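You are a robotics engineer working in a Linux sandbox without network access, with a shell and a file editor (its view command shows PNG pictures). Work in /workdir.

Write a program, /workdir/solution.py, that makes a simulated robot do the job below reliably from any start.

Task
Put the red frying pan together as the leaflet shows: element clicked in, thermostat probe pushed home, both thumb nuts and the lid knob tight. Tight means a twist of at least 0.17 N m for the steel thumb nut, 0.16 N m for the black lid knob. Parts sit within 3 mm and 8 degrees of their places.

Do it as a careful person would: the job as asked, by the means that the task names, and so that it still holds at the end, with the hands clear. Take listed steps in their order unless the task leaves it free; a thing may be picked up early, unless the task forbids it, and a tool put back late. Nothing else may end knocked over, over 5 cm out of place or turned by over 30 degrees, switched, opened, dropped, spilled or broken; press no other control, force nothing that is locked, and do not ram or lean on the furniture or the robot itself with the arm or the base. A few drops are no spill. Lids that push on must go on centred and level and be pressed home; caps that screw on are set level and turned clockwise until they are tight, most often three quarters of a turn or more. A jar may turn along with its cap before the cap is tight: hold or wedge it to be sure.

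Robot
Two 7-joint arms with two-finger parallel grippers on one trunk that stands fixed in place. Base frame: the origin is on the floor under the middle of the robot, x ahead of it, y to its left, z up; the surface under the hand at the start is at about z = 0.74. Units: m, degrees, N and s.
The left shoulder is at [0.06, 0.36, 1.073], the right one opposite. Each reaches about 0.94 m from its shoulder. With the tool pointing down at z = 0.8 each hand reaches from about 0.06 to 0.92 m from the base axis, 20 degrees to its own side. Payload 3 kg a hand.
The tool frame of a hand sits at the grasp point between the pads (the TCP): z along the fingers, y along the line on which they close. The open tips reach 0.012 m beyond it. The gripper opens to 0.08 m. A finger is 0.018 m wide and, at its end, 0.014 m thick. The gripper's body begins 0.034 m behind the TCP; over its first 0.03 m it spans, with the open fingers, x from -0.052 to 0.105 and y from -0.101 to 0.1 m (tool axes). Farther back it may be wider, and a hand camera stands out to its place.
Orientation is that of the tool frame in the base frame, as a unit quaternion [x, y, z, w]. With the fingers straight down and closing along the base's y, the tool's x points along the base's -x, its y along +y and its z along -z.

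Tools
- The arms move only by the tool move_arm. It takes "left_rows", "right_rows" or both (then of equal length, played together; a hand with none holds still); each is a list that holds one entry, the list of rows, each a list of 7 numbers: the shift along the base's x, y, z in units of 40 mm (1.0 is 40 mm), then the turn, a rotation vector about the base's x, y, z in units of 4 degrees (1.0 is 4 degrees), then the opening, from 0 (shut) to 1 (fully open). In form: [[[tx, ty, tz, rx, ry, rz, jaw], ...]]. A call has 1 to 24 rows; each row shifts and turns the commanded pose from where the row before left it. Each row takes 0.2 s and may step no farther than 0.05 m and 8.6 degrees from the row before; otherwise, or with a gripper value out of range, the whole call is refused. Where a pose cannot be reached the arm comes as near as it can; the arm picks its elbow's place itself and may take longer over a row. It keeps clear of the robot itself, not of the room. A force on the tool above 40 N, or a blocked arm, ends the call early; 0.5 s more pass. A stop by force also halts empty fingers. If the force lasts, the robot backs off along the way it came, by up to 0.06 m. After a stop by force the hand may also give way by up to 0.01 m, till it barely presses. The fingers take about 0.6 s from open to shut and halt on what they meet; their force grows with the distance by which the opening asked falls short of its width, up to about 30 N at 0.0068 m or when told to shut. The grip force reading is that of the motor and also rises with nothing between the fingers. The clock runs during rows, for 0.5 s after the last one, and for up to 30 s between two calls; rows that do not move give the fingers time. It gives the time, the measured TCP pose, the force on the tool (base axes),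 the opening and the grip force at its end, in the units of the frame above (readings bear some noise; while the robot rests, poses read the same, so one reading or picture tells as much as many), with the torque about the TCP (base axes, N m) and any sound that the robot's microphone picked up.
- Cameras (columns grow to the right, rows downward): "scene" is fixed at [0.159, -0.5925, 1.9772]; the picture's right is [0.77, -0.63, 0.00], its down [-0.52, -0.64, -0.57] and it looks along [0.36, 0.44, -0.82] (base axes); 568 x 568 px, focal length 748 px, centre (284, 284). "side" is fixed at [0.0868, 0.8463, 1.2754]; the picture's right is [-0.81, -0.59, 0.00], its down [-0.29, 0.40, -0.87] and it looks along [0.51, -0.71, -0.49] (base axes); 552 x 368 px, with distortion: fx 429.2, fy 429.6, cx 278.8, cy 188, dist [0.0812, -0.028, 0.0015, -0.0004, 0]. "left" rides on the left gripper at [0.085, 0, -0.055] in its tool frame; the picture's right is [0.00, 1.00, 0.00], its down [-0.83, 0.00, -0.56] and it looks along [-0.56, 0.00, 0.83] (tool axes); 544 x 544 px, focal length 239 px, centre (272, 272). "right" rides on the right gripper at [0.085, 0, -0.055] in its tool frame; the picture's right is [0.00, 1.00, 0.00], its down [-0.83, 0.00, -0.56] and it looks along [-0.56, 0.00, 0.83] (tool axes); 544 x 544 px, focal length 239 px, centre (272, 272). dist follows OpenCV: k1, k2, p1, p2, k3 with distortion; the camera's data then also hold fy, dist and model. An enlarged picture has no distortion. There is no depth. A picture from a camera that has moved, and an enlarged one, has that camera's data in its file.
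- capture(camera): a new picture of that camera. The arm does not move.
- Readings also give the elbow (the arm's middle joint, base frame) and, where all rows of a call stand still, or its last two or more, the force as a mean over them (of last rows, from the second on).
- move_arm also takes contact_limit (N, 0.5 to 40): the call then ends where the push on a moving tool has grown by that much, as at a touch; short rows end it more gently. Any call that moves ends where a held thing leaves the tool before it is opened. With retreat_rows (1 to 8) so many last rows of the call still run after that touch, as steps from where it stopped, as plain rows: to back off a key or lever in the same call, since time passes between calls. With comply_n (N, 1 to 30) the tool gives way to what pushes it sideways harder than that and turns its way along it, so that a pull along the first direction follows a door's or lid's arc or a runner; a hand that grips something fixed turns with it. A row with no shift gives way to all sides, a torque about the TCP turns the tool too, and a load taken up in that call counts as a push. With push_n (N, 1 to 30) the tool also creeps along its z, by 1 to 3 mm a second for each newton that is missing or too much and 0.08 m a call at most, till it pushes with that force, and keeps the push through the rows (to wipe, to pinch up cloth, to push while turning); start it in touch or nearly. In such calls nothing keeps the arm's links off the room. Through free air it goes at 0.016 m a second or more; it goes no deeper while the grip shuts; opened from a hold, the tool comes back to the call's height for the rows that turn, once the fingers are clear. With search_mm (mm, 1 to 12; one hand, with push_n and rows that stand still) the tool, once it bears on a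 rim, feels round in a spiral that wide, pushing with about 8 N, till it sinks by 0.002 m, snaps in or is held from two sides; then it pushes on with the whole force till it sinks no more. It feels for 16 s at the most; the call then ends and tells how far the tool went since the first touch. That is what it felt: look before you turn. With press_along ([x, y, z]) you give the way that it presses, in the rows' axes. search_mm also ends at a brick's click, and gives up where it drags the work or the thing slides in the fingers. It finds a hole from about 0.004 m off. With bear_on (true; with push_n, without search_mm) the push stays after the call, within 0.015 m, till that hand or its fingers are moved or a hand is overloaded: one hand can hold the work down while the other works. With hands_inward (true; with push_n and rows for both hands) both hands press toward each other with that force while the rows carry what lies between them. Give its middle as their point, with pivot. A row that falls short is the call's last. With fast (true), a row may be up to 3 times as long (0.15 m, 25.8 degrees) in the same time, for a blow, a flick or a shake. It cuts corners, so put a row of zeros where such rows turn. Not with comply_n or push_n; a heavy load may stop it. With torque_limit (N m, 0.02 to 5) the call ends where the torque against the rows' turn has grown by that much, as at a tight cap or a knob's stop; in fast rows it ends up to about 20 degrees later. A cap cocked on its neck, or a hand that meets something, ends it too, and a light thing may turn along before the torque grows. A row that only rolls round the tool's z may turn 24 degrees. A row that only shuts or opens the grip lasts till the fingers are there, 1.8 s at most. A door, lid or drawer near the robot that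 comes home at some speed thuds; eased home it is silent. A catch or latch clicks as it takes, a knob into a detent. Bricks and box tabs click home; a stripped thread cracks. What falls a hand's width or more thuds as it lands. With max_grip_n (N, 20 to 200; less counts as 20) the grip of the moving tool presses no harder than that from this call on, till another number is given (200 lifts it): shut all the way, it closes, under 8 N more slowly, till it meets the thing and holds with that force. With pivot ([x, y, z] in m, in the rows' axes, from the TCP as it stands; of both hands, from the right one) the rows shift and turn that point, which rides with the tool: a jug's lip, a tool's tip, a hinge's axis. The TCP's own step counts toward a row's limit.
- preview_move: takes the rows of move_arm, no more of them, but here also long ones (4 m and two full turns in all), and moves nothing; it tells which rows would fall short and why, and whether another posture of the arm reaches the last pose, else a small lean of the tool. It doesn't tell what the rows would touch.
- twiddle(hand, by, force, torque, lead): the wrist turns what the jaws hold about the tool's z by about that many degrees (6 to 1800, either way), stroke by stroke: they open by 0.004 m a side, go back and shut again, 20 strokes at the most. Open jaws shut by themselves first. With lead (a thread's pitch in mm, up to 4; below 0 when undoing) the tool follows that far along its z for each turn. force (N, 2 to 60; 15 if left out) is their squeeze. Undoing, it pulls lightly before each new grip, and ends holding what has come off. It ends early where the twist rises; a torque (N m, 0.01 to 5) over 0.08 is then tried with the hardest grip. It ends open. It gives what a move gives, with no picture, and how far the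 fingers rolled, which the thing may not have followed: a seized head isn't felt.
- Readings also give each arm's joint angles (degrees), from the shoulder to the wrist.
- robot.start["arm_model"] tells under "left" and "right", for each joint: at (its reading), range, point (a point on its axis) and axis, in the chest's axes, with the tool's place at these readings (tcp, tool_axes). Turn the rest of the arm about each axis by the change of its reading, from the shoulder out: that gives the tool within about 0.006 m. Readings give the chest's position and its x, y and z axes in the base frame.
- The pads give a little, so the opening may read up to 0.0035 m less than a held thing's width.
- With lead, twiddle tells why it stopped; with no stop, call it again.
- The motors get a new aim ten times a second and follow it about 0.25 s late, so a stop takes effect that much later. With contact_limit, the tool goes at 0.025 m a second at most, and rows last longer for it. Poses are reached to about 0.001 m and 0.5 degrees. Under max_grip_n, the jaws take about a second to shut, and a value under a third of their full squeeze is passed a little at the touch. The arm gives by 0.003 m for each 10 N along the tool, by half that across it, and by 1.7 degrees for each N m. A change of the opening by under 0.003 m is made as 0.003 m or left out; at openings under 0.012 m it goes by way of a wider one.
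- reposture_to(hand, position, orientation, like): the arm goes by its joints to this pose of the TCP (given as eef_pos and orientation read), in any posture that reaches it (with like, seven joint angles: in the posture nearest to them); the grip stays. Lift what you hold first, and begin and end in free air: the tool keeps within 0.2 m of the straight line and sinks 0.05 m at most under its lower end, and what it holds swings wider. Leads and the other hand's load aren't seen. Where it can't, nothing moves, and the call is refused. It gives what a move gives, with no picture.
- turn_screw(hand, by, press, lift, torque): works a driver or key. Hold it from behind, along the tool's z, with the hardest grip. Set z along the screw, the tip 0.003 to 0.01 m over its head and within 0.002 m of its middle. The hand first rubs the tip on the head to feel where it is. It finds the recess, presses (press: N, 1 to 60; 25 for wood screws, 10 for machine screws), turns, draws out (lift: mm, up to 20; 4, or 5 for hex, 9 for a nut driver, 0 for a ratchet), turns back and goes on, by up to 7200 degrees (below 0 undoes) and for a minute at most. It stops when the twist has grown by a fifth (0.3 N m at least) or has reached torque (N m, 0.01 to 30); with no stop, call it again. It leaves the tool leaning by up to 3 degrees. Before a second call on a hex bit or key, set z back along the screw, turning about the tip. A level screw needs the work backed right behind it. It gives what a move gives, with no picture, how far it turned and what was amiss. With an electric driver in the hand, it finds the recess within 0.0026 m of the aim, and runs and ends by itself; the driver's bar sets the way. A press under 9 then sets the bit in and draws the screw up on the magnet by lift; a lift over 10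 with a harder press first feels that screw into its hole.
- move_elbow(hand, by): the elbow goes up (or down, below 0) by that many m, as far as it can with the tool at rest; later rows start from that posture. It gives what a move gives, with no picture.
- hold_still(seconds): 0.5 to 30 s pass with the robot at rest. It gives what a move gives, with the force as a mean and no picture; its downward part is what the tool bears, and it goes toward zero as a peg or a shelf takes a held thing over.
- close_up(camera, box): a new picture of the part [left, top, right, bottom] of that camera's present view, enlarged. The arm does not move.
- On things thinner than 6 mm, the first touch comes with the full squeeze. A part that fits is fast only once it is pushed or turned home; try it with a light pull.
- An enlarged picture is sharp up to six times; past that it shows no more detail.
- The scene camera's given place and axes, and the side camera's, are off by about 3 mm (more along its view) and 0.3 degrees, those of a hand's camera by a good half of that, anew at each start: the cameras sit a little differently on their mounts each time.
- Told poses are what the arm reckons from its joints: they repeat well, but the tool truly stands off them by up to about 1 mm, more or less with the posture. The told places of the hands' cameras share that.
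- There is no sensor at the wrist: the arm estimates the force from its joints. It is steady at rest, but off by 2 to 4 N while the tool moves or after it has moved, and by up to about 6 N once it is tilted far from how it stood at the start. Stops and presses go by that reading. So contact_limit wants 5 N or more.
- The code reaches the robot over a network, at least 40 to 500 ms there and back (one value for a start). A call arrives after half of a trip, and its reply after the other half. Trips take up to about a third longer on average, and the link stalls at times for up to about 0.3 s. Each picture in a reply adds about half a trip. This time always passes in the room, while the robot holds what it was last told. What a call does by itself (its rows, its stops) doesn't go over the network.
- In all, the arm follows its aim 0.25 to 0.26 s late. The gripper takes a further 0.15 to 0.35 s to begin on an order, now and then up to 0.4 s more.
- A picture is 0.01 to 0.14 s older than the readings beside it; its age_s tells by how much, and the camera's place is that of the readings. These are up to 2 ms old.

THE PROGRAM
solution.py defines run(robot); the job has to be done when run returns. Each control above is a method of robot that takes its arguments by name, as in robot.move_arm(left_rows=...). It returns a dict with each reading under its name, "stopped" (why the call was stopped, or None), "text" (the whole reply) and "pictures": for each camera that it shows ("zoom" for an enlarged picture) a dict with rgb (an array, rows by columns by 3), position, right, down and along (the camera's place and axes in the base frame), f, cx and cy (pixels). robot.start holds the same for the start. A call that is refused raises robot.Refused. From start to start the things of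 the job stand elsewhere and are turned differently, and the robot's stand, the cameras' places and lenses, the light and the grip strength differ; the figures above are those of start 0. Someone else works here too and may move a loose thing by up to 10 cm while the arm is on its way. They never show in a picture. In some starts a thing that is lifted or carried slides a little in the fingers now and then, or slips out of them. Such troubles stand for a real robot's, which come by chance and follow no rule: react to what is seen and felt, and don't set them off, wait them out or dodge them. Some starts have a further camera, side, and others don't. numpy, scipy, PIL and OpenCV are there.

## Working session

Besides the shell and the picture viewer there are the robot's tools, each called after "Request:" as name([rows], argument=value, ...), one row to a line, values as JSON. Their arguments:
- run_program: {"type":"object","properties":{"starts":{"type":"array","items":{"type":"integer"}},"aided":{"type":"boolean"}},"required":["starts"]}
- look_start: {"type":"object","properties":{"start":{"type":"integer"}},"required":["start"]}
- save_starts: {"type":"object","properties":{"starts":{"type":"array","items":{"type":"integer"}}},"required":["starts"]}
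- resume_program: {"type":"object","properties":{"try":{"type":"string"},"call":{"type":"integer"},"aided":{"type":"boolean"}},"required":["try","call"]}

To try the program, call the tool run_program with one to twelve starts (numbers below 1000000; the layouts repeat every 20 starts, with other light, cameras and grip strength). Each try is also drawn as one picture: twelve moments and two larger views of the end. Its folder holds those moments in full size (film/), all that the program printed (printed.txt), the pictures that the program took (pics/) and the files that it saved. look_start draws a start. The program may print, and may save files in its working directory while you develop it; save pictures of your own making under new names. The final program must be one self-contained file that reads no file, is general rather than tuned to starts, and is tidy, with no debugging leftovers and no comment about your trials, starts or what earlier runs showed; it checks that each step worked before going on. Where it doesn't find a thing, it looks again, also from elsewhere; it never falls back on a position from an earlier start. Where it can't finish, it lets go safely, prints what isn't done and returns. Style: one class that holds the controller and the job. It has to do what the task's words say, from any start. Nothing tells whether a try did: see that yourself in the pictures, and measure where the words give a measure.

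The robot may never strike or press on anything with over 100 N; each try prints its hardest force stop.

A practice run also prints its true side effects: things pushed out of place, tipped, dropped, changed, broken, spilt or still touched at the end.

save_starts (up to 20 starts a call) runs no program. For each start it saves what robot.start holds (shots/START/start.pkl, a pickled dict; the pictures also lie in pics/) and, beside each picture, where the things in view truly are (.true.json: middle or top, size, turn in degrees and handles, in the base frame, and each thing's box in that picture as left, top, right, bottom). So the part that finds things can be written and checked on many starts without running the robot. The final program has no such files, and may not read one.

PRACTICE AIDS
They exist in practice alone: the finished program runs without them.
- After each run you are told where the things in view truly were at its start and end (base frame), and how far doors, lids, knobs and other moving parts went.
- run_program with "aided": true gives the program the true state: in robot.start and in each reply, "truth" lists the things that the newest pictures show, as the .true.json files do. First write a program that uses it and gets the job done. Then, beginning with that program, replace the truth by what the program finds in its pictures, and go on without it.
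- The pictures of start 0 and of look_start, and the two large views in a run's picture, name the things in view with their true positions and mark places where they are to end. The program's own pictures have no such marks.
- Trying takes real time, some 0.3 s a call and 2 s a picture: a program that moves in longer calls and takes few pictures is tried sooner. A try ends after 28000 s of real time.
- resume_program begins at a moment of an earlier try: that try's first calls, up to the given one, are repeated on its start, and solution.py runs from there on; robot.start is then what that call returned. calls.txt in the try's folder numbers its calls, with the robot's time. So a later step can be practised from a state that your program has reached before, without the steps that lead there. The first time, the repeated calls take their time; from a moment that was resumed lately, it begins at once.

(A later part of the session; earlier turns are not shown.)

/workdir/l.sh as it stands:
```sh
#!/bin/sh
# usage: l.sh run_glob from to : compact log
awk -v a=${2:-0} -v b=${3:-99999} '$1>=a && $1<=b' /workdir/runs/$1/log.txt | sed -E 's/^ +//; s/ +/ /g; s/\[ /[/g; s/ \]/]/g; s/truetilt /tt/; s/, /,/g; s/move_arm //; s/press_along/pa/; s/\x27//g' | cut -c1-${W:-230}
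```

Request:
run_program(starts=[50,51,53,55,56,57,58,60,61,67,68,69], aided=true)

```text
start 50: the program ran to its end; ended at 464 s after 264 calls; force stops 0; side effects: none; picture: runs/037_start50/film.png
truly, at the start (base frame, m): frying pan stand middle [0.573, 0.067, 0.783], turned -95.0 degrees; reflector dish middle [0.452, 0.437, 0.752], turned -89.0 degrees; red pan middle [0.627, 0.385, 0.772], turned -89.0 degrees; side handle middle [0.521, -0.174, 0.755], turned -90.0 degrees; side handle middle [0.443, -0.174, 0.755], turned -90.0 degrees; round glass lid middle [0.64, -0.298, 0.77], turned -90.0 degrees; grey thermostat probe middle [0.492, -0.283, 0.761], turned -74.0 degrees; heating element middle [0.463, 0.304, 0.755], turned -89.0 degrees; steel thumb nut middle [0.695, -0.144, 0.751], turned 75.0 degrees; steel thumb nut middle [0.593, -0.169, 0.751], turned -162.0 degrees; black lid knob middle [0.454, -0.373, 0.759], turned -52.0 degrees; cream enamel tray middle [0.565, -0.26, 0.746], turned -90.0 degrees; frying pan leaflet middle [0.881, 0.106, 0.873], turned -86.0 degrees; white enamel tray middle [0.551, 0.383, 0.746], turned -89.0 degrees
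truly, at the end (base frame, m): frying pan stand middle [0.573, 0.067, 0.783], turned -95.0 degrees; reflector dish middle [0.611, 0.062, 0.778], turned -110.0 degrees; red pan middle [0.612, 0.063, 0.826], turned -95.0 degrees; side handle middle [0.521, -0.186, 0.755], turned -91.0 degrees; side handle middle [0.443, -0.174, 0.755], turned -90.0 degrees; round glass lid middle [0.64, -0.298, 0.77], turned -90.0 degrees; grey thermostat probe middle [0.492, -0.283, 0.761], turned -74.0 degrees; heating element middle [0.612, 0.063, 0.785], turned -95.0 degrees; steel thumb nut middle [0.695, -0.144, 0.751], turned 75.0 degrees; steel thumb nut middle [0.593, -0.169, 0.751], turned -162.0 degrees; black lid knob middle [0.454, -0.373, 0.759], turned -52.0 degrees
Trying again: the pictures don't show the dish where it was expected
Trying again: no hand can take the first handle to its place
Trying again: no hand can take the first handle to its place
Trying again: the left hand was stopped on its way
Trying again: no hand can take the first handle to its place
Not done: first handle, second handle, first nut, second nut, lid, knob, probe (no hand can take the first handle to its place)

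start 51: the program ran to its end; ended at 272 s after 122 calls; force stops 0; side effects: none; picture: runs/037_start51/film.png
truly, at the start (base frame, m): frying pan stand middle [0.492, 0.058, 0.783], turned -88.0 degrees; reflector dish middle [0.371, 0.451, 0.752], turned -95.0 degrees; red pan middle [0.539, 0.38, 0.772], turned -95.0 degrees; side handle middle [0.421, -0.174, 0.755], turned -90.0 degrees; side handle middle [0.343, -0.174, 0.755], turned -90.0 degrees; round glass lid middle [0.54, -0.298, 0.77], turned -90.0 degrees; grey thermostat probe middle [0.356, -0.272, 0.761], turned -114.0 degrees; heating element middle [0.367, 0.318, 0.755], turned -95.0 degrees; steel thumb nut middle [0.603, -0.109, 0.747], turned -15.0 degrees; steel thumb nut middle [0.512, -0.076, 0.747], turned -177.0 degrees; black lid knob middle [0.318, -0.407, 0.755], turned 158.0 degrees; frying pan leaflet middle [0.784, 0.055, 0.873], turned -84.0 degrees; cream enamel tray middle [0.465, -0.26, 0.746], turned -90.0 degrees; white enamel tray middle [0.463, 0.387, 0.746], turned -95.0 degrees
truly, at the end (base frame, m): frying pan stand middle [0.492, 0.058, 0.783], turned -88.0 degrees; reflector dish middle [0.349, 0.43, 0.757], turned -93.0 degrees; red pan middle [0.539, 0.38, 0.772], turned -95.0 degrees; side handle middle [0.421, -0.174, 0.755], turned -90.0 degrees; side handle middle [0.343, -0.174, 0.755], turned -90.0 degrees; round glass lid middle [0.54, -0.298, 0.77], turned -90.0 degrees; grey thermostat probe middle [0.356, -0.272, 0.761], turned -114.0 degrees; heating element middle [0.367, 0.318, 0.755], turned -95.0 degrees; steel thumb nut middle [0.582, -0.169, 0.751], turned -45.0 degrees; steel thumb nut middle [0.491, -0.176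, 0.751], turned 124.0 degrees; black lid knob middle [0.318, -0.407, 0.755], turned 158.0 degrees; white enamel tray middle [0.463, 0.387, 0.746], turned -95.0 degrees
Trying again: the right hand was stopped on its way
Trying again: the pictures don't show the dish where it was expected
Trying again: the pictures don't show the dish where it was expected
Trying again: the pictures don't show the dish where it was expected
Not done: dish, element, pan, first handle, second handle, first nut, second nut, lid, knob, probe (the pictures don't show the dish where it was expected)

start 53: the program ran to its end; ended at 1282 s after 365 calls; force stops 0; side effects: none; picture: runs/037_start53/film.png
truly, at the start (base frame, m): frying pan stand middle [0.506, 0.147, 0.783], turned 83.0 degrees; reflector dish middle [0.377, 0.505, 0.752], turned -97.0 degrees; red pan middle [0.543, 0.429, 0.772], turned -97.0 degrees; side handle middle [0.421, -0.124, 0.755], turned -90.0 degrees; side handle middle [0.343, -0.124, 0.755], turned -90.0 degrees; round glass lid middle [0.54, -0.248, 0.77], turned -90.0 degrees; grey thermostat probe middle [0.391, -0.272, 0.761], turned -161.0 degrees; heating element middle [0.37, 0.371, 0.755], turned -97.0 degrees; steel thumb nut middle [0.583, -0.054, 0.747], turned -124.0 degrees; steel thumb nut middle [0.518, -0.026, 0.747], turned 72.0 degrees; black lid knob middle [0.322, -0.357, 0.755], turned -31.0 degrees; white enamel tray middle [0.468, 0.438, 0.746], turned -97.0 degrees; frying pan leaflet middle [0.796, 0.141, 0.873], turned -93.0 degrees; cream enamel tray middle [0.465, -0.21, 0.746], turned -90.0 degrees
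truly, at the end (base frame, m): frying pan stand middle [0.506, 0.147, 0.782], turned 83.0 degrees; reflector dish middle [0.467, 0.152, 0.778], turned -103.0 degrees; red pan middle [0.468, 0.152, 0.826], turned -97.0 degrees; side handle middle [0.484, 0.282, 0.829], turned 83.0 degrees; side handle middle [0.452, 0.022, 0.829], turned -98.0 degrees; round glass lid middle [0.469, 0.152, 0.863], turned -169.0 degrees; grey thermostat probe middle [0.391, -0.272, 0.761], turned -161.0 degrees; heating element middle [0.468, 0.152, 0.785], turned -97.0 degrees; steel thumb nut middle [0.482, 0.263, 0.849], turned -108.0 degrees; black lid knob middle [0.469, 0.152, 0.892], turned -34.0 degrees; white enamel tray middle [0.468, 0.438, 0.746], turned -97.0 degrees
Trying again: the pictures don't show the element where it was expected
Trying again: no hand can take the probe to its place
Trying again: no hand can take the probe to its place
Trying again: no hand can take the probe to its place
Trying again: no hand can take the probe to its place
Not done: probe (no hand can take the probe to its place)

start 55: the program ran to its end; ended at 238 s after 100 calls; force stops 0; side effects: frypan dish is still touched; picture: runs/037_start55/film.png
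truly, at the start (base frame, m): frying pan stand middle [0.435, 0.235, 0.783], turned -126.0 degrees; reflector dish middle [0.356, 0.604, 0.752], turned -92.0 degrees; red pan middle [0.529, 0.542, 0.772], turned -92.0 degrees; side handle middle [0.421, -0.024, 0.755], turned -90.0 degrees; side handle middle [0.343, -0.024, 0.755], turned -90.0 degrees; round glass lid middle [0.54, -0.148, 0.77], turned -90.0 degrees; grey thermostat probe middle [0.403, -0.119, 0.761], turned -163.0 degrees; heating element middle [0.36, 0.47, 0.755], turned -92.0 degrees; steel thumb nut middle [0.611, -0.004, 0.751], turned -159.0 degrees; steel thumb nut middle [0.505, 0.001, 0.751], turned -44.0 degrees; black lid knob middle [0.31, -0.206, 0.759], turned -65.0 degrees; white enamel tray middle [0.453, 0.545, 0.746], turned -92.0 degrees; frying pan leaflet middle [0.802, 0.231, 0.873], turned -90.0 degrees; cream enamel tray middle [0.465, -0.11, 0.746], turned -90.0 degrees
truly, at the end (base frame, m): frying pan stand middle [0.517, 0.178, 0.783], turned -122.0 degrees; reflector dish middle [0.374, 0.431, 0.916], turned -75.0 degrees; red pan middle [0.529, 0.542, 0.772], turned -92.0 degrees; side handle middle [0.418, -0.022, 0.755], turned 0.0 degrees; side handle middle [0.343, -0.024, 0.755], turned -90.0 degrees; round glass lid middle [0.54, -0.148, 0.77], turned -90.0 degrees; grey thermostat probe middle [0.403, -0.119, 0.761], turned -163.0 degrees; heating element middle [0.36, 0.47, 0.755], turned -92.0 degrees; steel thumb nut middle [0.611, -0.004, 0.751], turned -159.0 degrees; steel thumb nut middle [0.532, -0.019, 0.751], turned -56.0 degrees; black lid knob middle [0.31, -0.206, 0.759], turned -65.0 degrees; white enamel tray middle [0.453, 0.545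, 0.746], turned -92.0 degrees
Trying again: the left hand met something on its way down
Trying again: the pictures don't show the stand where it was expected
Trying again: the right hand was stopped on its way
Trying again: the left hand fell short
Trying again: the left hand fell short
Trying again: the left hand fell short
Trying again: the left hand fell short
Not done: dish, element, pan, first handle, second handle, first nut, second nut, lid, knob, probe (the left hand fell short)
While leaving: the left hand fell short
While leaving: the left hand fell short
While leaving: the left hand fell short

start 56: the program ran to its end; ended at 1521 s after 455 calls; force stops 0; side effects: none; picture: runs/037_start56/film.png
truly, at the start (base frame, m): frying pan stand middle [0.507, 0.083, 0.783], turned -92.0 degrees; reflector dish middle [0.403, 0.493, 0.752], turned -88.0 degrees; red pan middle [0.578, 0.442, 0.772], turned -88.0 degrees; side handle middle [0.471, -0.124, 0.755], turned -90.0 degrees; side handle middle [0.393, -0.124, 0.755], turned -90.0 degrees; round glass lid middle [0.59, -0.248, 0.77], turned -90.0 degrees; grey thermostat probe middle [0.454, -0.267, 0.761], turned -178.0 degrees; heating element middle [0.415, 0.36, 0.755], turned -88.0 degrees; steel thumb nut middle [0.711, -0.142, 0.747], turned -31.0 degrees; steel thumb nut middle [0.513, 0.253, 0.747], turned -177.0 degrees; black lid knob middle [0.359, -0.357, 0.755], turned -156.0 degrees; cream enamel tray middle [0.515, -0.21, 0.746], turned -90.0 degrees; frying pan leaflet middle [0.839, 0.192, 0.873], turned -88.0 degrees
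truly, at the end (base frame, m): frying pan stand middle [0.507, 0.083, 0.782], turned -92.0 degrees; reflector dish middle [0.546, 0.082, 0.778], turned -121.0 degrees; red pan middle [0.546, 0.083, 0.826], turned -92.0 degrees; side handle middle [0.541, -0.048, 0.829], turned -93.0 degrees; side handle middle [0.55, 0.214, 0.829], turned 87.0 degrees; round glass lid middle [0.546, 0.083, 0.863], turned -18.0 degrees; grey thermostat probe middle [0.454, -0.267, 0.761], turned -178.0 degrees; heating element middle [0.545, 0.082, 0.785], turned -91.0 degrees; steel thumb nut middle [0.55, 0.195, 0.849], turned 50.0 degrees; steel thumb nut middle [0.541, -0.029, 0.849], turned 126.0 degrees; black lid knob middle [0.546, 0.083, 0.894], turned -140.0 degrees; frying pan leaflet middle [0.839, 0.192, 0.873], turned -88.0 degrees
Trying again: the pictures don't show the element where it was expected
Trying again: the second nut isn't fast yet
Trying again: the second nut isn't fast yet
Trying again: the pictures don't show the knob where it was expected
Trying again: the left hand fell short
Trying again: the left hand fell short
Trying again: the left hand fell short
Not done: knob, probe (the left hand fell short)
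While leaving: the left hand fell short
While leaving: the left hand fell short
While leaving: the left hand fell short

start 57: the program ran to its end; ended at 931 s after 324 calls; force stops 1, the hardest at 40 N; side effects: none; picture: runs/037_start57/film.png
truly, at the start (base frame, m): frying pan stand middle [0.451, 0.089, 0.783], turned -84.0 degrees; reflector dish middle [0.366, 0.472, 0.752], turned -88.0 degrees; red pan middle [0.541, 0.421, 0.772], turned -88.0 degrees; side handle middle [0.436, -0.129, 0.755], turned -90.0 degrees; side handle middle [0.358, -0.129, 0.755], turned -90.0 degrees; round glass lid middle [0.555, -0.253, 0.77], turned -90.0 degrees; grey thermostat probe middle [0.39, -0.23, 0.761], turned -90.0 degrees; heating element middle [0.378, 0.339, 0.755], turned -88.0 degrees; steel thumb nut middle [0.6, -0.117, 0.751], turned -90.0 degrees; steel thumb nut middle [0.463, -0.052, 0.747], turned 37.0 degrees; black lid knob middle [0.355, -0.292, 0.759], turned 124.0 degrees; cream enamel tray middle [0.48, -0.215, 0.746], turned -90.0 degrees; frying pan leaflet middle [0.784, 0.168, 0.873], turned -90.0 degrees; white enamel tray middle [0.465, 0.419, 0.746], turned -88.0 degrees
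truly, at the end (base frame, m): frying pan stand middle [0.536, 0.088, 0.783], turned -84.0 degrees; reflector dish middle [0.574, 0.091, 0.778], turned -69.0 degrees; red pan middle [0.575, 0.093, 0.826], turned -85.0 degrees; side handle middle [0.587, -0.038, 0.829], turned -84.0 degrees; side handle middle [0.562, 0.223, 0.828], turned 94.0 degrees; round glass lid middle [0.555, -0.253, 0.77], turned -90.0 degrees; grey thermostat probe middle [0.39, -0.23, 0.761], turned -90.0 degrees; heating element middle [0.575, 0.092, 0.785], turned -85.0 degrees; steel thumb nut middle [0.6, -0.117, 0.751], turned -90.0 degrees; steel thumb nut middle [0.585, -0.019, 0.849], turned -12.0 degrees; black lid knob middle [0.355, -0.292, 0.759], turned 124.0 degrees; frying pan leaflet middle [0.784, 0.168, 0.873], turned -90.0 degrees; cream enamel tray middle [0.48, -0.215, 0.746], turned -90.0 degrees; white enamel tray middle [0.465, 0.419, 0.746], turned -88.0 degrees
Trying again: the pictures don't show the socket where it was expected
Trying again: the first nut isn't fast yet
Trying again: the first nut isn't fast yet
Trying again: the right hand fell short
Trying again: the right hand fell short
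Not done: first nut, second nut, lid, knob, probe (the right hand fell short)
While leaving: the right hand fell short
While leaving: the right hand fell short
While leaving: the right hand fell short

start 58: the program ran to its end; ended at 601 s after 285 calls; force stops 0; side effects: none; picture: runs/037_start58/film.png
truly, at the start (base frame, m): frying pan stand middle [0.746, 0.079, 0.783], turned -89.0 degrees; reflector dish middle [0.617, 0.416, 0.752], turned -90.0 degrees; red pan middle [0.791, 0.36, 0.772], turned -90.0 degrees; side handle middle [0.671, -0.174, 0.755], turned -90.0 degrees; side handle middle [0.593, -0.174, 0.755], turned -90.0 degrees; round glass lid middle [0.79, -0.298, 0.77], turned -90.0 degrees; grey thermostat probe middle [0.596, -0.257, 0.761], turned 83.0 degrees; heating element middle [0.625, 0.283, 0.755], turned -90.0 degrees; steel thumb nut middle [0.818, -0.112, 0.747], turned -38.0 degrees; steel thumb nut middle [0.675, -0.092, 0.747], turned -131.0 degrees; black lid knob middle [0.58, -0.376, 0.759], turned -152.0 degrees; white enamel tray middle [0.715, 0.36, 0.746], turned -90.0 degrees; cream enamel tray middle [0.715, -0.26, 0.746], turned -90.0 degrees
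truly, at the end (base frame, m): frying pan stand middle [0.739, 0.08, 0.783], turned -90.0 degrees; reflector dish middle [0.779, 0.081, 0.778], turned -137.0 degrees; red pan middle [0.778, 0.08, 0.826], turned -89.0 degrees; side handle middle [0.78, -0.052, 0.829], turned -89.0 degrees; side handle middle [0.776, 0.21, 0.829], turned 91.0 degrees; round glass lid middle [0.79, -0.298, 0.77], turned -90.0 degrees; grey thermostat probe middle [0.596, -0.257, 0.761], turned 83.0 degrees; heating element middle [0.778, 0.08, 0.785], turned -90.0 degrees; steel thumb nut middle [0.779, -0.032, 0.855], turned -114.0 degrees; steel thumb nut middle [0.675, -0.053, 0.747], turned -176.0 degrees; black lid knob middle [0.58, -0.376, 0.759], turned -152.0 degrees
Trying again: the left hand fell short
Trying again: the pictures don't show the nut where it was expected
Trying again: the pictures don't show the stud where it was expected
Trying again: the pictures don't show the handle where it was expected
Trying again: the pictures don't show the handle where it was expected
Not done: first nut, second nut, lid, knob, probe (the pictures don't show the handle where it was expected)

start 60: the program ran to its end; ended at 1284 s after 442 calls; force stops 0; side effects: none; picture: runs/037_start60/film.png
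truly, at the start (base frame, m): frying pan stand middle [0.706, 0.113, 0.783], turned 162.0 degrees; reflector dish middle [0.575, 0.508, 0.752], turned -91.0 degrees; red pan middle [0.748, 0.449, 0.772], turned -91.0 degrees; side handle middle [0.621, -0.124, 0.755], turned -90.0 degrees; side handle middle [0.543, -0.124, 0.755], turned -90.0 degrees; round glass lid middle [0.74, -0.248, 0.77], turned -90.0 degrees; grey thermostat probe middle [0.566, -0.219, 0.761], turned 32.0 degrees; heating element middle [0.58, 0.375, 0.755], turned -91.0 degrees; steel thumb nut middle [0.785, -0.112, 0.751], turned -90.0 degrees; steel thumb nut middle [0.705, -0.112, 0.751], turned -90.0 degrees; black lid knob middle [0.521, -0.357, 0.755], turned -134.0 degrees; cream enamel tray middle [0.665, -0.21, 0.746], turned -90.0 degrees; white enamel tray middle [0.672, 0.45, 0.746], turned -91.0 degrees
truly, at the end (base frame, m): frying pan stand middle [0.694, 0.123, 0.782], turned 162.0 degrees; reflector dish middle [0.683, 0.085, 0.778], turned -123.0 degrees; red pan middle [0.682, 0.087, 0.826], turned -18.0 degrees; side handle middle [0.556, 0.126, 0.829], turned 162.0 degrees; side handle middle [0.806, 0.047, 0.829], turned -18.0 degrees; round glass lid middle [0.681, 0.086, 0.863], turned -63.0 degrees; grey thermostat probe middle [0.566, -0.219, 0.761], turned 32.0 degrees; heating element middle [0.683, 0.087, 0.785], turned -17.0 degrees; steel thumb nut middle [0.575, 0.121, 0.849], turned -44.0 degrees; steel thumb nut middle [0.788, 0.052, 0.849], turned -164.0 degrees; black lid knob middle [0.681, 0.086, 0.895], turned -47.0 degrees
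Trying again: the pictures don't show the knob where it was expected
Trying again: the knob is nowhere to be seen
Trying again: the knob is nowhere to be seen
Trying again: the knob is nowhere to be seen
Not done: knob, probe (the knob is nowhere to be seen)

start 61: the program ran to its end; ended at 111 s after 46 calls; force stops 0; side effects: frypan dish is still touched; picture: runs/037_start61/film.png
truly, at the start (base frame, m): frying pan stand middle [0.494, 0.142, 0.783], turned -105.0 degrees; reflector dish middle [0.403, 0.502, 0.752], turned -92.0 degrees; red pan middle [0.574, 0.439, 0.772], turned -92.0 degrees; side handle middle [0.466, -0.129, 0.755], turned -90.0 degrees; side handle middle [0.379, -0.133, 0.755], turned 111.0 degrees; round glass lid middle [0.584, -0.253, 0.77], turned -90.0 degrees; grey thermostat probe middle [0.424, -0.241, 0.761], turned 36.0 degrees; heating element middle [0.405, 0.369, 0.755], turned -92.0 degrees; steel thumb nut middle [0.795, -0.129, 0.747], turned -44.0 degrees; steel thumb nut middle [0.557, -0.044, 0.747], turned -25.0 degrees; black lid knob middle [0.37, -0.328, 0.759], turned -88.0 degrees; frying pan leaflet middle [0.845, 0.18, 0.873], turned -74.0 degrees; cream enamel tray middle [0.51, -0.215, 0.746], turned -90.0 degrees; white enamel tray middle [0.499, 0.442, 0.746], turned -92.0 degrees
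truly, at the end (base frame, m): frying pan stand middle [0.494, 0.142, 0.783], turned -105.0 degrees; reflector dish middle [0.509, 0.203, 0.897], turned -117.0 degrees; red pan middle [0.574, 0.439, 0.772], turned -92.0 degrees; side handle middle [0.466, -0.129, 0.755], turned -90.0 degrees; side handle middle [0.379, -0.133, 0.755], turned 111.0 degrees; round glass lid middle [0.584, -0.253, 0.77], turned -90.0 degrees; grey thermostat probe middle [0.424, -0.241, 0.761], turned 36.0 degrees; heating element middle [0.405, 0.369, 0.755], turned -92.0 degrees; steel thumb nut middle [0.795, -0.129, 0.747], turned -44.0 degrees; steel thumb nut middle [0.557, -0.044, 0.747], turned -25.0 degrees; black lid knob middle [0.37, -0.328, 0.759], turned -88.0 degrees; white enamel tray middle [0.499, 0.442, 0.746], turned -92.0 degrees; frying pan leaflet middle [0.845, 0.18, 0.873], turned -74.0 degrees; cream enamel tray middle [0.51, -0.215, 0.746], turned -90.0 degrees
Trying again: the left hand fell short
Trying again: the left hand fell short
Trying again: the left hand fell short
Trying again: the left hand fell short
Not done: dish, element, pan, first handle, second handle, first nut, second nut, lid, knob, probe (the left hand fell short)
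While leaving: the left hand fell short
While leaving: the left hand fell short
While leaving: the left hand fell short

start 67: the program ran to its end; ended at 423 s after 140 calls; force stops 0; side effects: none; picture: runs/037_start67/film.png
truly, at the start (base frame, m): frying pan stand middle [0.497, 0.13, 0.783], turned -133.0 degrees; reflector dish middle [0.427, 0.521, 0.752], turned -92.0 degrees; red pan middle [0.598, 0.458, 0.772], turned -92.0 degrees; side handle middle [0.471, -0.124, 0.755], turned -90.0 degrees; side handle middle [0.393, -0.124, 0.755], turned -90.0 degrees; round glass lid middle [0.59, -0.248, 0.77], turned -90.0 degrees; grey thermostat probe middle [0.426, -0.225, 0.761], turned -90.0 degrees; heating element middle [0.429, 0.388, 0.755], turned -92.0 degrees; steel thumb nut middle [0.75, -0.194, 0.747], turned -105.0 degrees; steel thumb nut middle [0.554, -0.091, 0.751], turned 105.0 degrees; black lid knob middle [0.419, -0.328, 0.759], turned -115.0 degrees; cream enamel tray middle [0.515, -0.21, 0.746], turned -90.0 degrees; frying pan leaflet middle [0.828, 0.124, 0.873], turned -91.0 degrees; white enamel tray middle [0.522, 0.461, 0.746], turned -92.0 degrees
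truly, at the end (base frame, m): frying pan stand middle [0.534, 0.056, 0.783], turned -133.0 degrees; reflector dish middle [0.562, 0.029, 0.778], turned -134.0 degrees; red pan middle [0.562, 0.029, 0.826], turned 47.0 degrees; side handle middle [0.471, -0.124, 0.755], turned -90.0 degrees; side handle middle [0.652, 0.125, 0.829], turned 46.0 degrees; round glass lid middle [0.59, -0.248, 0.77], turned -90.0 degrees; grey thermostat probe middle [0.426, -0.225, 0.761], turned -90.0 degrees; heating element middle [0.562, 0.03, 0.785], turned -134.0 degrees; steel thumb nut middle [0.75, -0.194, 0.747], turned -105.0 degrees; steel thumb nut middle [0.554, -0.091, 0.751], turned 105.0 degrees; black lid knob middle [0.419, -0.328, 0.759], turned -115.0 degrees; white enamel tray middle [0.522, 0.461, 0.746], turned -92.0 degrees
Trying again: the pictures don't show the socket where it was expected
Trying again: no hand can take the second handle to its place
Trying again: no hand can take the second handle to its place
Trying again: no hand can take the second handle to its place
Trying again: no hand can take the second handle to its place
Not done: second handle, first nut, second nut, lid, knob, probe (no hand can take the second handle to its place)

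start 68: the program ran to its end; ended at 580 s after 320 calls; force stops 0; side effects: none; picture: runs/037_start68/film.png
truly, at the start (base frame, m): frying pan stand middle [0.455, 0.177, 0.783], turned -86.0 degrees; reflector dish middle [0.359, 0.56, 0.752], turned -87.0 degrees; red pan middle [0.536, 0.512, 0.772], turned -87.0 degrees; side handle middle [0.414, -0.076, 0.755], turned -90.0 degrees; side handle middle [0.336, -0.077, 0.755], turned -90.0 degrees; round glass lid middle [0.533, -0.2, 0.77], turned -90.0 degrees; grey thermostat probe middle [0.369, -0.177, 0.761], turned -90.0 degrees; heating element middle [0.373, 0.428, 0.755], turned -87.0 degrees; steel thumb nut middle [0.662, -0.144, 0.747], turned 45.0 degrees; steel thumb nut middle [0.531, 0.014, 0.747], turned -91.0 degrees; black lid knob middle [0.313, -0.275, 0.759], turned 26.0 degrees; frying pan leaflet middle [0.793, 0.253, 0.873], turned -81.0 degrees; white enamel tray middle [0.46, 0.509, 0.746], turned -87.0 degrees; cream enamel tray middle [0.458, -0.162, 0.746], turned -90.0 degrees
truly, at the end (base frame, m): frying pan stand middle [0.455, 0.177, 0.783], turned -86.0 degrees; reflector dish middle [0.493, 0.179, 0.778], turned -101.0 degrees; red pan middle [0.494, 0.18, 0.826], turned -86.0 degrees; side handle middle [0.38, -0.078, 0.762], turned -31.0 degrees; side handle middle [0.331, -0.074, 0.755], turned -83.0 degrees; round glass lid middle [0.533, -0.2, 0.77], turned -90.0 degrees; grey thermostat probe middle [0.369, -0.177, 0.761], turned -90.0 degrees; heating element middle [0.494, 0.18, 0.785], turned -86.0 degrees; steel thumb nut middle [0.662, -0.144, 0.747], turned 45.0 degrees; steel thumb nut middle [0.382, 0.048, 0.747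], turned -106.0 degrees; black lid knob middle [0.313, -0.275, 0.759], turned 26.0 degrees; white enamel tray middle [0.46, 0.509, 0.746], turned -87.0 degrees
Trying again: the right hand was stopped on its way
Trying again: the pictures don't show the nut where it was expected
Trying again: no hand can take the first handle to its place
Trying again: no hand can take the first handle to its place
Trying again: no hand can take the first handle to its place
Trying again: the right hand was stopped on its way
Not done: first handle, second handle, first nut, second nut, lid, knob, probe (the left hand was stopped on its way)

start 69: the program ran to its end; ended at 516 s after 301 calls; force stops 0; side effects: none; picture: runs/037_start69/film.png
truly, at the start (base frame, m): frying pan stand middle [0.524, 0.076, 0.783], turned -91.0 degrees; reflector dish middle [0.419, 0.42, 0.752], turned -95.0 degrees; red pan middle [0.588, 0.35, 0.772], turned -95.0 degrees; side handle middle [0.477, -0.18, 0.755], turned -91.0 degrees; side handle middle [0.399, -0.179, 0.755], turned -91.0 degrees; round glass lid middle [0.594, -0.306, 0.77], turned -91.0 degrees; grey thermostat probe middle [0.392, -0.289, 0.761], turned 105.0 degrees; heating element middle [0.416, 0.287, 0.755], turned -95.0 degrees; steel thumb nut middle [0.741, -0.203, 0.747], turned 167.0 degrees; steel thumb nut middle [0.575, -0.086, 0.747], turned 45.0 degrees; black lid knob middle [0.366, -0.372, 0.759], turned 96.0 degrees; cream enamel tray middle [0.519, -0.266, 0.746], turned -91.0 degrees; white enamel tray middle [0.512, 0.357, 0.746], turned -95.0 degrees; frying pan leaflet middle [0.845, 0.156, 0.873], turned -80.0 degrees
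truly, at the end (base frame, m): frying pan stand middle [0.524, 0.076, 0.783], turned -91.0 degrees; reflector dish middle [0.564, 0.077, 0.778], turned -140.0 degrees; red pan middle [0.563, 0.075, 0.826], turned -90.0 degrees; side handle middle [0.477, -0.18, 0.755], turned -91.0 degrees; side handle middle [0.401, -0.198, 0.755], turned -91.0 degrees; round glass lid middle [0.594, -0.306, 0.77], turned -91.0 degrees; grey thermostat probe middle [0.392, -0.289, 0.761], turned 105.0 degrees; heating element middle [0.563, 0.076, 0.785], turned -91.0 degrees; steel thumb nut middle [0.741, -0.203, 0.747], turned 167.0 degrees; steel thumb nut middle [0.634, -0.087, 0.747], turned 60.0 degrees; black lid knob middle [0.366, -0.372, 0.759], turned 96.0 degrees
Trying again: no hand can take the first handle to its place
Trying again: no hand can take the first handle to its place
Trying again: no hand can take the first handle to its place
Trying again: no hand can take the first handle to its place
Not done: first handle, second handle, first nut, second nut, lid, knob, probe (no hand can take the first handle to its place)
```

```bash
cd /workdir; for s in 50 51 55 61; do echo "=========== $s"; W=210 ./l.sh 037_start$s | grep -v "held off\| find \(tray\|leaf\|pan\|lid\|knob\|probe\|elem\)" | awk '/SETBACK|BACK_OFF|LOCATE|aside|drag|==|FAILED|STOP|fetch|find|short|REFUS/' | cut -c1-200 | head -48; done
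```

```text
=========== 50
5 4 == take_stock real 4
18 28 find stand 1 [[611.9 62.7 741.] y-95.4 t0.0 err [1.5 -1. 1.] y-0.4 tt0]
18 28 find dish 1 [[452.8 436.4 743.8] y-0.0 t0.0 err [0.8 -0.6 -0.2] y-0.0 tt0]
18 28 find handle 2 [[519.9 -155.7 743.4] y-89.7 t0.0 err [-1.1 -0.7 -0.6] y0.3 tt0,[441.5 -155.6 743.8] y-89.8 t0.0 err [-1.5 -0.6 -0.2] y0.2 truetilt 0]
18 28 find nut 2 [[695.3 -144.5 744.] y-0.0 t0.0 err [0.3 -0.5 -0.] y-0.0 tt0,[593.3 -169.2 744.2] y0.0 t0.0 err [0.3 -0.2 0.2] y0.0 truetilt 0]
18 28 == place_stand real 292
22 64 == clear_the_way real 323
22 64 == fit_part dish real 328
27 79 fetch dish left grip [0. 65.6 20.5] y-0.0 t19.0 w 3.2
31 86 M dish [29,31] sup 0.56/20 FAILED
31 86 SETBACK the pictures dont show the dish where it was expected
31 86 BACK_OFF
32 91 LOCATE dish [452.8 436.4 743.8] y-45.0 t0.0
34 95 find dish 1 [[452.8 436.6 743.8] y-0.0 t0.0 err [0.8 -0.4 -0.2] y-0.0 tt0]
34 95 == fit_part dish real 356
38 103 fetch dish left grip [0. 65.6 20.5] y-0.0 t19.0 w 3.2
60 139 == fit_part element real 405
64 144 fetch element left grip [0. 0. 23.5] y-0.0 t0.0 w 19.5
77 166 > l {contact_limit: 6.0} [611.6 62.8 805.9] y-95.4 t0.9 F [-0.5,-0.3,-2.3] T [0.05,0.0,-0.02] w 19.4 STOP:w 4 (left hand): the force on the tool changed by as much as was asked; the c 
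87 182 == fit_part pan real 452
91 188 fetch pan left grip [53.5 -63.7 32.] y-140.0 t6.0 w 3.2
108 218 > l {contact_limit: 6.0} [680.1 108.6 829.6] y-57.8 t6.4 F [-1.0,0.3,-2.9] T [0.06,-0.17,0.23] w 3.0 STOP:w 7 (left hand): the force on the tool changed by as much as was asked; the c 
114 227 == fit_part first handle real 502
114 227 set_aside handle [519.9 -155.7 743.4] y-89.7 t0.0
114 227 fetch handle left grip [0. 0. 23.] y-0.0 t0.0 w 39.7
129 252 aside True [520.6 -176.2 742.5] y-89.6 t0.3
129 252 set_aside handle [520.6 -176.2 742.5] y-89.6 t0.3
129 252 fetch handle left grip [0. 0. 23.] y-0.0 t0.0 w 39.7
144 272 > l {contact_limit: 6.0} [520.2 -175.4 766.5] y-90.3 t0.4 F [0.1,0.8,0.2] T [0.04,0.19,0.13] w 39.7 STOP:w 5 (left hand): the force on the tool changed by as much as was asked; the c 
146 276 aside True [520.2 -176.6 743.1] y-89.3 t0.0
146 276 SETBACK no hand can take the first handle to its place
146 276 BACK_OFF
147 278 == fit_part first handle real 563
147 278 set_aside handle [520.2 -176.6 743.1] y-89.3 t0.0
147 278 fetch handle left grip [0. 0. 23.] y-0.0 t0.0 w 39.7
161 297 > l {contact_limit: 6.0} [519.6 -175.5 766.2] y-90.6 t0.2 F [-1.9,1.0,-1.0] T [-0.01,0.06,0.03] w 39.7 STOP:w 5 (left hand): the force on the tool changed by as much as was asked; the c 
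163 300 aside True [519.7 -177.3 742.9] y-89.2 t0.1
163 300 set_aside handle [519.7 -177.3 742.9] y-89.2 t0.1
163 300 fetch handle left grip [0. 0. 23.] y-0.0 t0.0 w 39.7
178 321 > l {contact_limit: 6.0} [519.8 -175.7 767.3] y-90.2 t0.2 F [-1.8,-0.5,0.5] T [0.13,0.05,0.09] w 39.7 STOP:w 5 (left hand): the force on the tool changed by as much as was asked; the c 
180 324 aside True [519.8 -177.2 743.] y-89.3 t0.1
180 324 SETBACK no hand can take the first handle to its place
180 324 BACK_OFF
181 326 == fit_part first handle real 619
181 326 set_aside handle [519.8 -177.2 743.] y-89.3 t0.1
181 326 fetch handle left grip [0. 0. 23.] y-0.0 t0.0 w 39.7
189 339 > l {} [520. -175.8 801.3] y-90.8 t0.3 F [-0.2,0.6,-0.7] T [0.0,0.17,-0.12] w 17.8 STOP:w 5 (left hand): the held thing left the tool; the commanded pose is now the 
189 339 SETBACK the left hand was stopped on its way
=========== 51
5 4 == take_stock real 4
18 27 find stand 1 [[529.4 60.7 742.] y-87.4 t0.0 err [-0.1 1.4 2.] y0.6 tt0]
18 27 find dish 1 [[370.5 451.1 744.] y-0.0 t0.0 err [-0.5 0.1 0.] y-0.0 tt0]
18 27 find handle 2 [[419.2 -153.8 742.9] y-90.0 t0.0 err [-1.8 1.2 -1.1] y0.0 tt0,[341.1 -154. 743.] y-90.3 t0.0 err [-1.9 1. -1.] y-0.3 truetilt 0]
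18 27 find nut 2 [[602.2 -107.3 740.6] y0.0 t0.0 err [-0.8 1.7 0.6] y0.0 tt0,[510.9 -75.2 740.4] y-0.0 t0.0 err [-1.1 0.8 0.4] y-0.0 truetilt 0]
18 27 == place_stand real 281
22 61 == clear_the_way real 307
22 61 set_aside nut [602.2 -107.3 740.6] y0.0 t0.0
22 61 fetch nut right grip [0. 0. 21.3] y-0.0 t0.0 w 23.7
37 90 > r {contact_limit: 6.0} [581.3 -168.1 766.9] y59.9 t0.7 F [-1.1,-0.8,0.5] T [0.13,-0.11,0.06] w 23.1 STOP:w 5 (right hand): the force on the tool changed by as much as was asked; the 
39 92 aside True [581.8 -167.2 744.6] y59.8 t0.3
39 92 set_aside nut [510.9 -75.2 740.4] y-0.0 t0.0
39 92 fetch nut right grip [0. 0. 17.7] y-0.0 t26.0 w 23.7
56 147 > r {contact_limit: 6.0} [491.1 -174.5 763.2] y30.1 t26.0 F [-2.0,-0.9,0.8] T [0.2,-0.11,-0.02] w 24.1 STOP:w 5 (right hand): the force on the tool changed by as much as was asked; the 
58 150 aside True [490.9 -174.8 744.6] y30.1 t0.3
58 150 == fit_part dish real 467
62 156 fetch dish right grip [0. 65.6 20.5] y-0.0 t19.0 w 3.2
74 175 > r {} [323.4 405. 887.3] y135.0 t18.7 F [-1.8,-1.1,-0.6] T [0.21,-0.18,-0.13] w 0.0 STOP:w 4 (right hand): the held thing left the tool; the commanded pose is now the 
74 175 SETBACK the right hand was stopped on its way
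74 175 BACK_OFF
75 177 LOCATE dish [368.2 451.2 744.] y135.2 t0.0
79 187 find dish 1 [[348.5 429.9 746.9] y0.0 t0.1 err [-0.5 -0.1 3.9] y-0.0 tt4]
79 187 == fit_part dish real 500
83 193 fetch dish left grip [0. 65.6 20.5] y-0.0 t19.0 w 3.2
87 200 M dish [85,87] sup 0.31/20 FAILED
87 200 SETBACK the pictures dont show the dish where it was expected
87 200 BACK_OFF
88 206 LOCATE dish [348.5 429.9 746.9] y-29.8 t0.0
90 209 find dish 1 [[348.8 429.6 746.7] y-0.0 t0.0 err [-0.2 -0.4 3.7] y0.0 tt4]
90 209 == fit_part dish real 522
94 216 fetch dish left grip [0. 65.6 20.5] y-0.0 t19.0 w 3.2
98 222 M dish [96,98] sup 0.32/20 FAILED
98 222 SETBACK the pictures dont show the dish where it was expected
98 222 BACK_OFF
99 227 LOCATE dish [348.8 429.6 746.7] y-29.8 t0.0
101 231 find dish 1 [[348.6 429.9 746.6] y-0.0 t0.0 err [-0.4 -0.1 3.6] y0.0 tt4]
101 231 == fit_part dish real 542
105 237 fetch dish left grip [0. 65.6 20.5] y-0.0 t19.0 w 3.2
109 244 M dish [107,109] sup 0.33/20 FAILED
109 244 SETBACK the pictures dont show the dish where it was expected
109 244 BACK_OFF
110 248 LOCATE dish [348.6 429.9 746.6] y-29.8 t0.0
112 251 find dish 1 [[348.7 429.7 746.6] y-0.0 t0.0 err [-0.3 -0.3 3.6] y-0.0 tt4]
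112 251 == fit_part dish real 560
116 258 fetch dish left grip [0. 65.6 20.5] y-0.0 t19.0 w 3.2
120 264 M dish [118,120] sup 0.31/20 FAILED
120 264 SETBACK the pictures dont show the dish where it was expected
120 264 BACK_OFF
=========== 55
5 5 == take_stock real 6
18 30 find stand 1 [[465.6 213.5 742.4] y-125.6 t0.0 err [0.3 0.6 2.4] y0.4 tt0]
18 30 find dish 1 [[355.1 604.5 743.3] y0.0 t0.0 err [-0.9 0.5 -0.7] y-0.0 tt0]
18 30 find handle 2 [[342.3 -3.5 745.6] y-90.5 t0.0 err [-0.7 1.5 1.6] y-0.5 tt0,[420. -3.4 745.2] y-90.1 t0.0 err [-1. 1.6 1.2] y-0.1 truetilt 0]
18 30 find nut 2 [[610.9 -2.7 745.1] y0.0 t0.0 err [-0.1 1.3 1.1] y0.0 tt0,[505. 2.7 745.] y-0.0 t0.0 err [0. 1.7 1.] y-0.0 truetilt 0]
18 30 == place_stand real 298
23 72 drag [0. -18. 0.]
27 86 > l {contact_limit: 8.0} [464.3 129.7 818.4] y-0.9 t0.3 F [-0.5,1.5,0.0] T [-0.13,-0.19,0.18] w 34.0 STOP:w 8 (left hand): the force on the tool changed by as much as was asked; the c 
27 86 SETBACK the left hand met something on its way down
27 86 BACK_OFF
28 88 == place_stand real 340
32 94 M stand [30,32] sup 0.10/20 FAILED
32 94 SETBACK the pictures dont show the stand where it was expected
32 94 BACK_OFF
33 100 LOCATE stand [465.5 213. 740.] y-125.5 t0.0
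35 104 find stand 1 [[548.3 158.9 741.9] y-122.1 t0.1 err [-0.5 0.8 1.9] y-0.1 tt0]
35 104 == place_stand real 366
39 110 == clear_the_way real 381
39 110 set_aside nut [505. 2.7 745.] y-0.0 t0.0
39 110 fetch nut right grip [0. 0. 15.] y-0.0 t0.0 w 23.7
52 146 > r {} [559.6 -33.2 815.5] y62.8 t0.3 F [0.3,0.7,0.6] T [-0.39,0.18,-0.18] w 0.0 STOP:w 5 (right hand): the held thing left the tool; the commanded pose is now the 
52 146 SETBACK the right hand was stopped on its way
52 146 BACK_OFF
53 148 LOCATE nut [559.5 -33.5 744.] y63.1 t0.0
55 151 find nut 1 [[532.1 -17.4 742.6] y-0.0 t0.0 err [0.1 1.6 -1.4] y-0.0 tt0]
55 151 == clear_the_way real 428
55 151 set_aside handle [420. -3.4 745.2] y-90.1 t0.0
55 151 fetch handle right grip [0. 0. 23.] y180.0 t0.0 w 39.7
70 181 > r {contact_limit: 6.0} [398. -23.2 768.7] y179.8 t3.4 F [-0.5,0.3,1.5] T [-0.21,-0.08,-0.12] w 39.4 STOP:w 5 (right hand): the force on the tool changed by as much as was asked; the 
72 184 aside True [399. -23.1 744.3] y-0.2 t0.1
72 184 == fit_part dish real 471
78 199 fetch dish left grip [0. 65.6 20.5] y180.0 t19.0 w 3.2
88 219 SETBACK the left hand fell short
88 219 BACK_OFF
89 220 BACK_OFF
90 221 BACK_OFF
92 224 BACK_OFF
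94 227 BACK_OFF
96 230 BACK_OFF
98 234 BACK_OFF
=========== 61
5 4 == take_stock real 5
18 29 find stand 1 [[530. 132.3 740.5] y-105.4 t0.0 err [-0.2 0. 0.5] y-0.4 tt0]
18 29 find dish 1 [[402.9 502.6 744.2] y0.0 t0.0 err [-0.1 0.6 0.2] y0.0 tt0]
18 29 find handle 2 [[385.5 -150.8 743.8] y111.1 t0.0 err [-0.3 -0. -0.2] y0.1 tt0,[463.1 -109.7 743.8] y-89.4 t0.0 err [-2.9 0.3 -0.2] y0.6 truetilt 0]
18 29 find nut 2 [[556.2 -43.3 739.5] y0.0 t0.0 err [-0.8 0.7 -0.5] y0.0 tt0,[794.9 -128.9 739.] y-0.0 t0.0 err [-0.1 0.1 -1.] y-0.0 truetilt 0]
18 29 == place_stand real 301
23 71 == clear_the_way real 337
23 71 == fit_part dish real 339
27 82 fetch dish left grip [0. 65.6 20.5] y180.0 t19.0 w 3.2
39 105 SETBACK the left hand fell short
39 105 BACK_OFF
40 106 BACK_OFF
41 106 BACK_OFF
42 107 BACK_OFF
43 108 BACK_OFF
44 109 BACK_OFF
45 110 BACK_OFF
```

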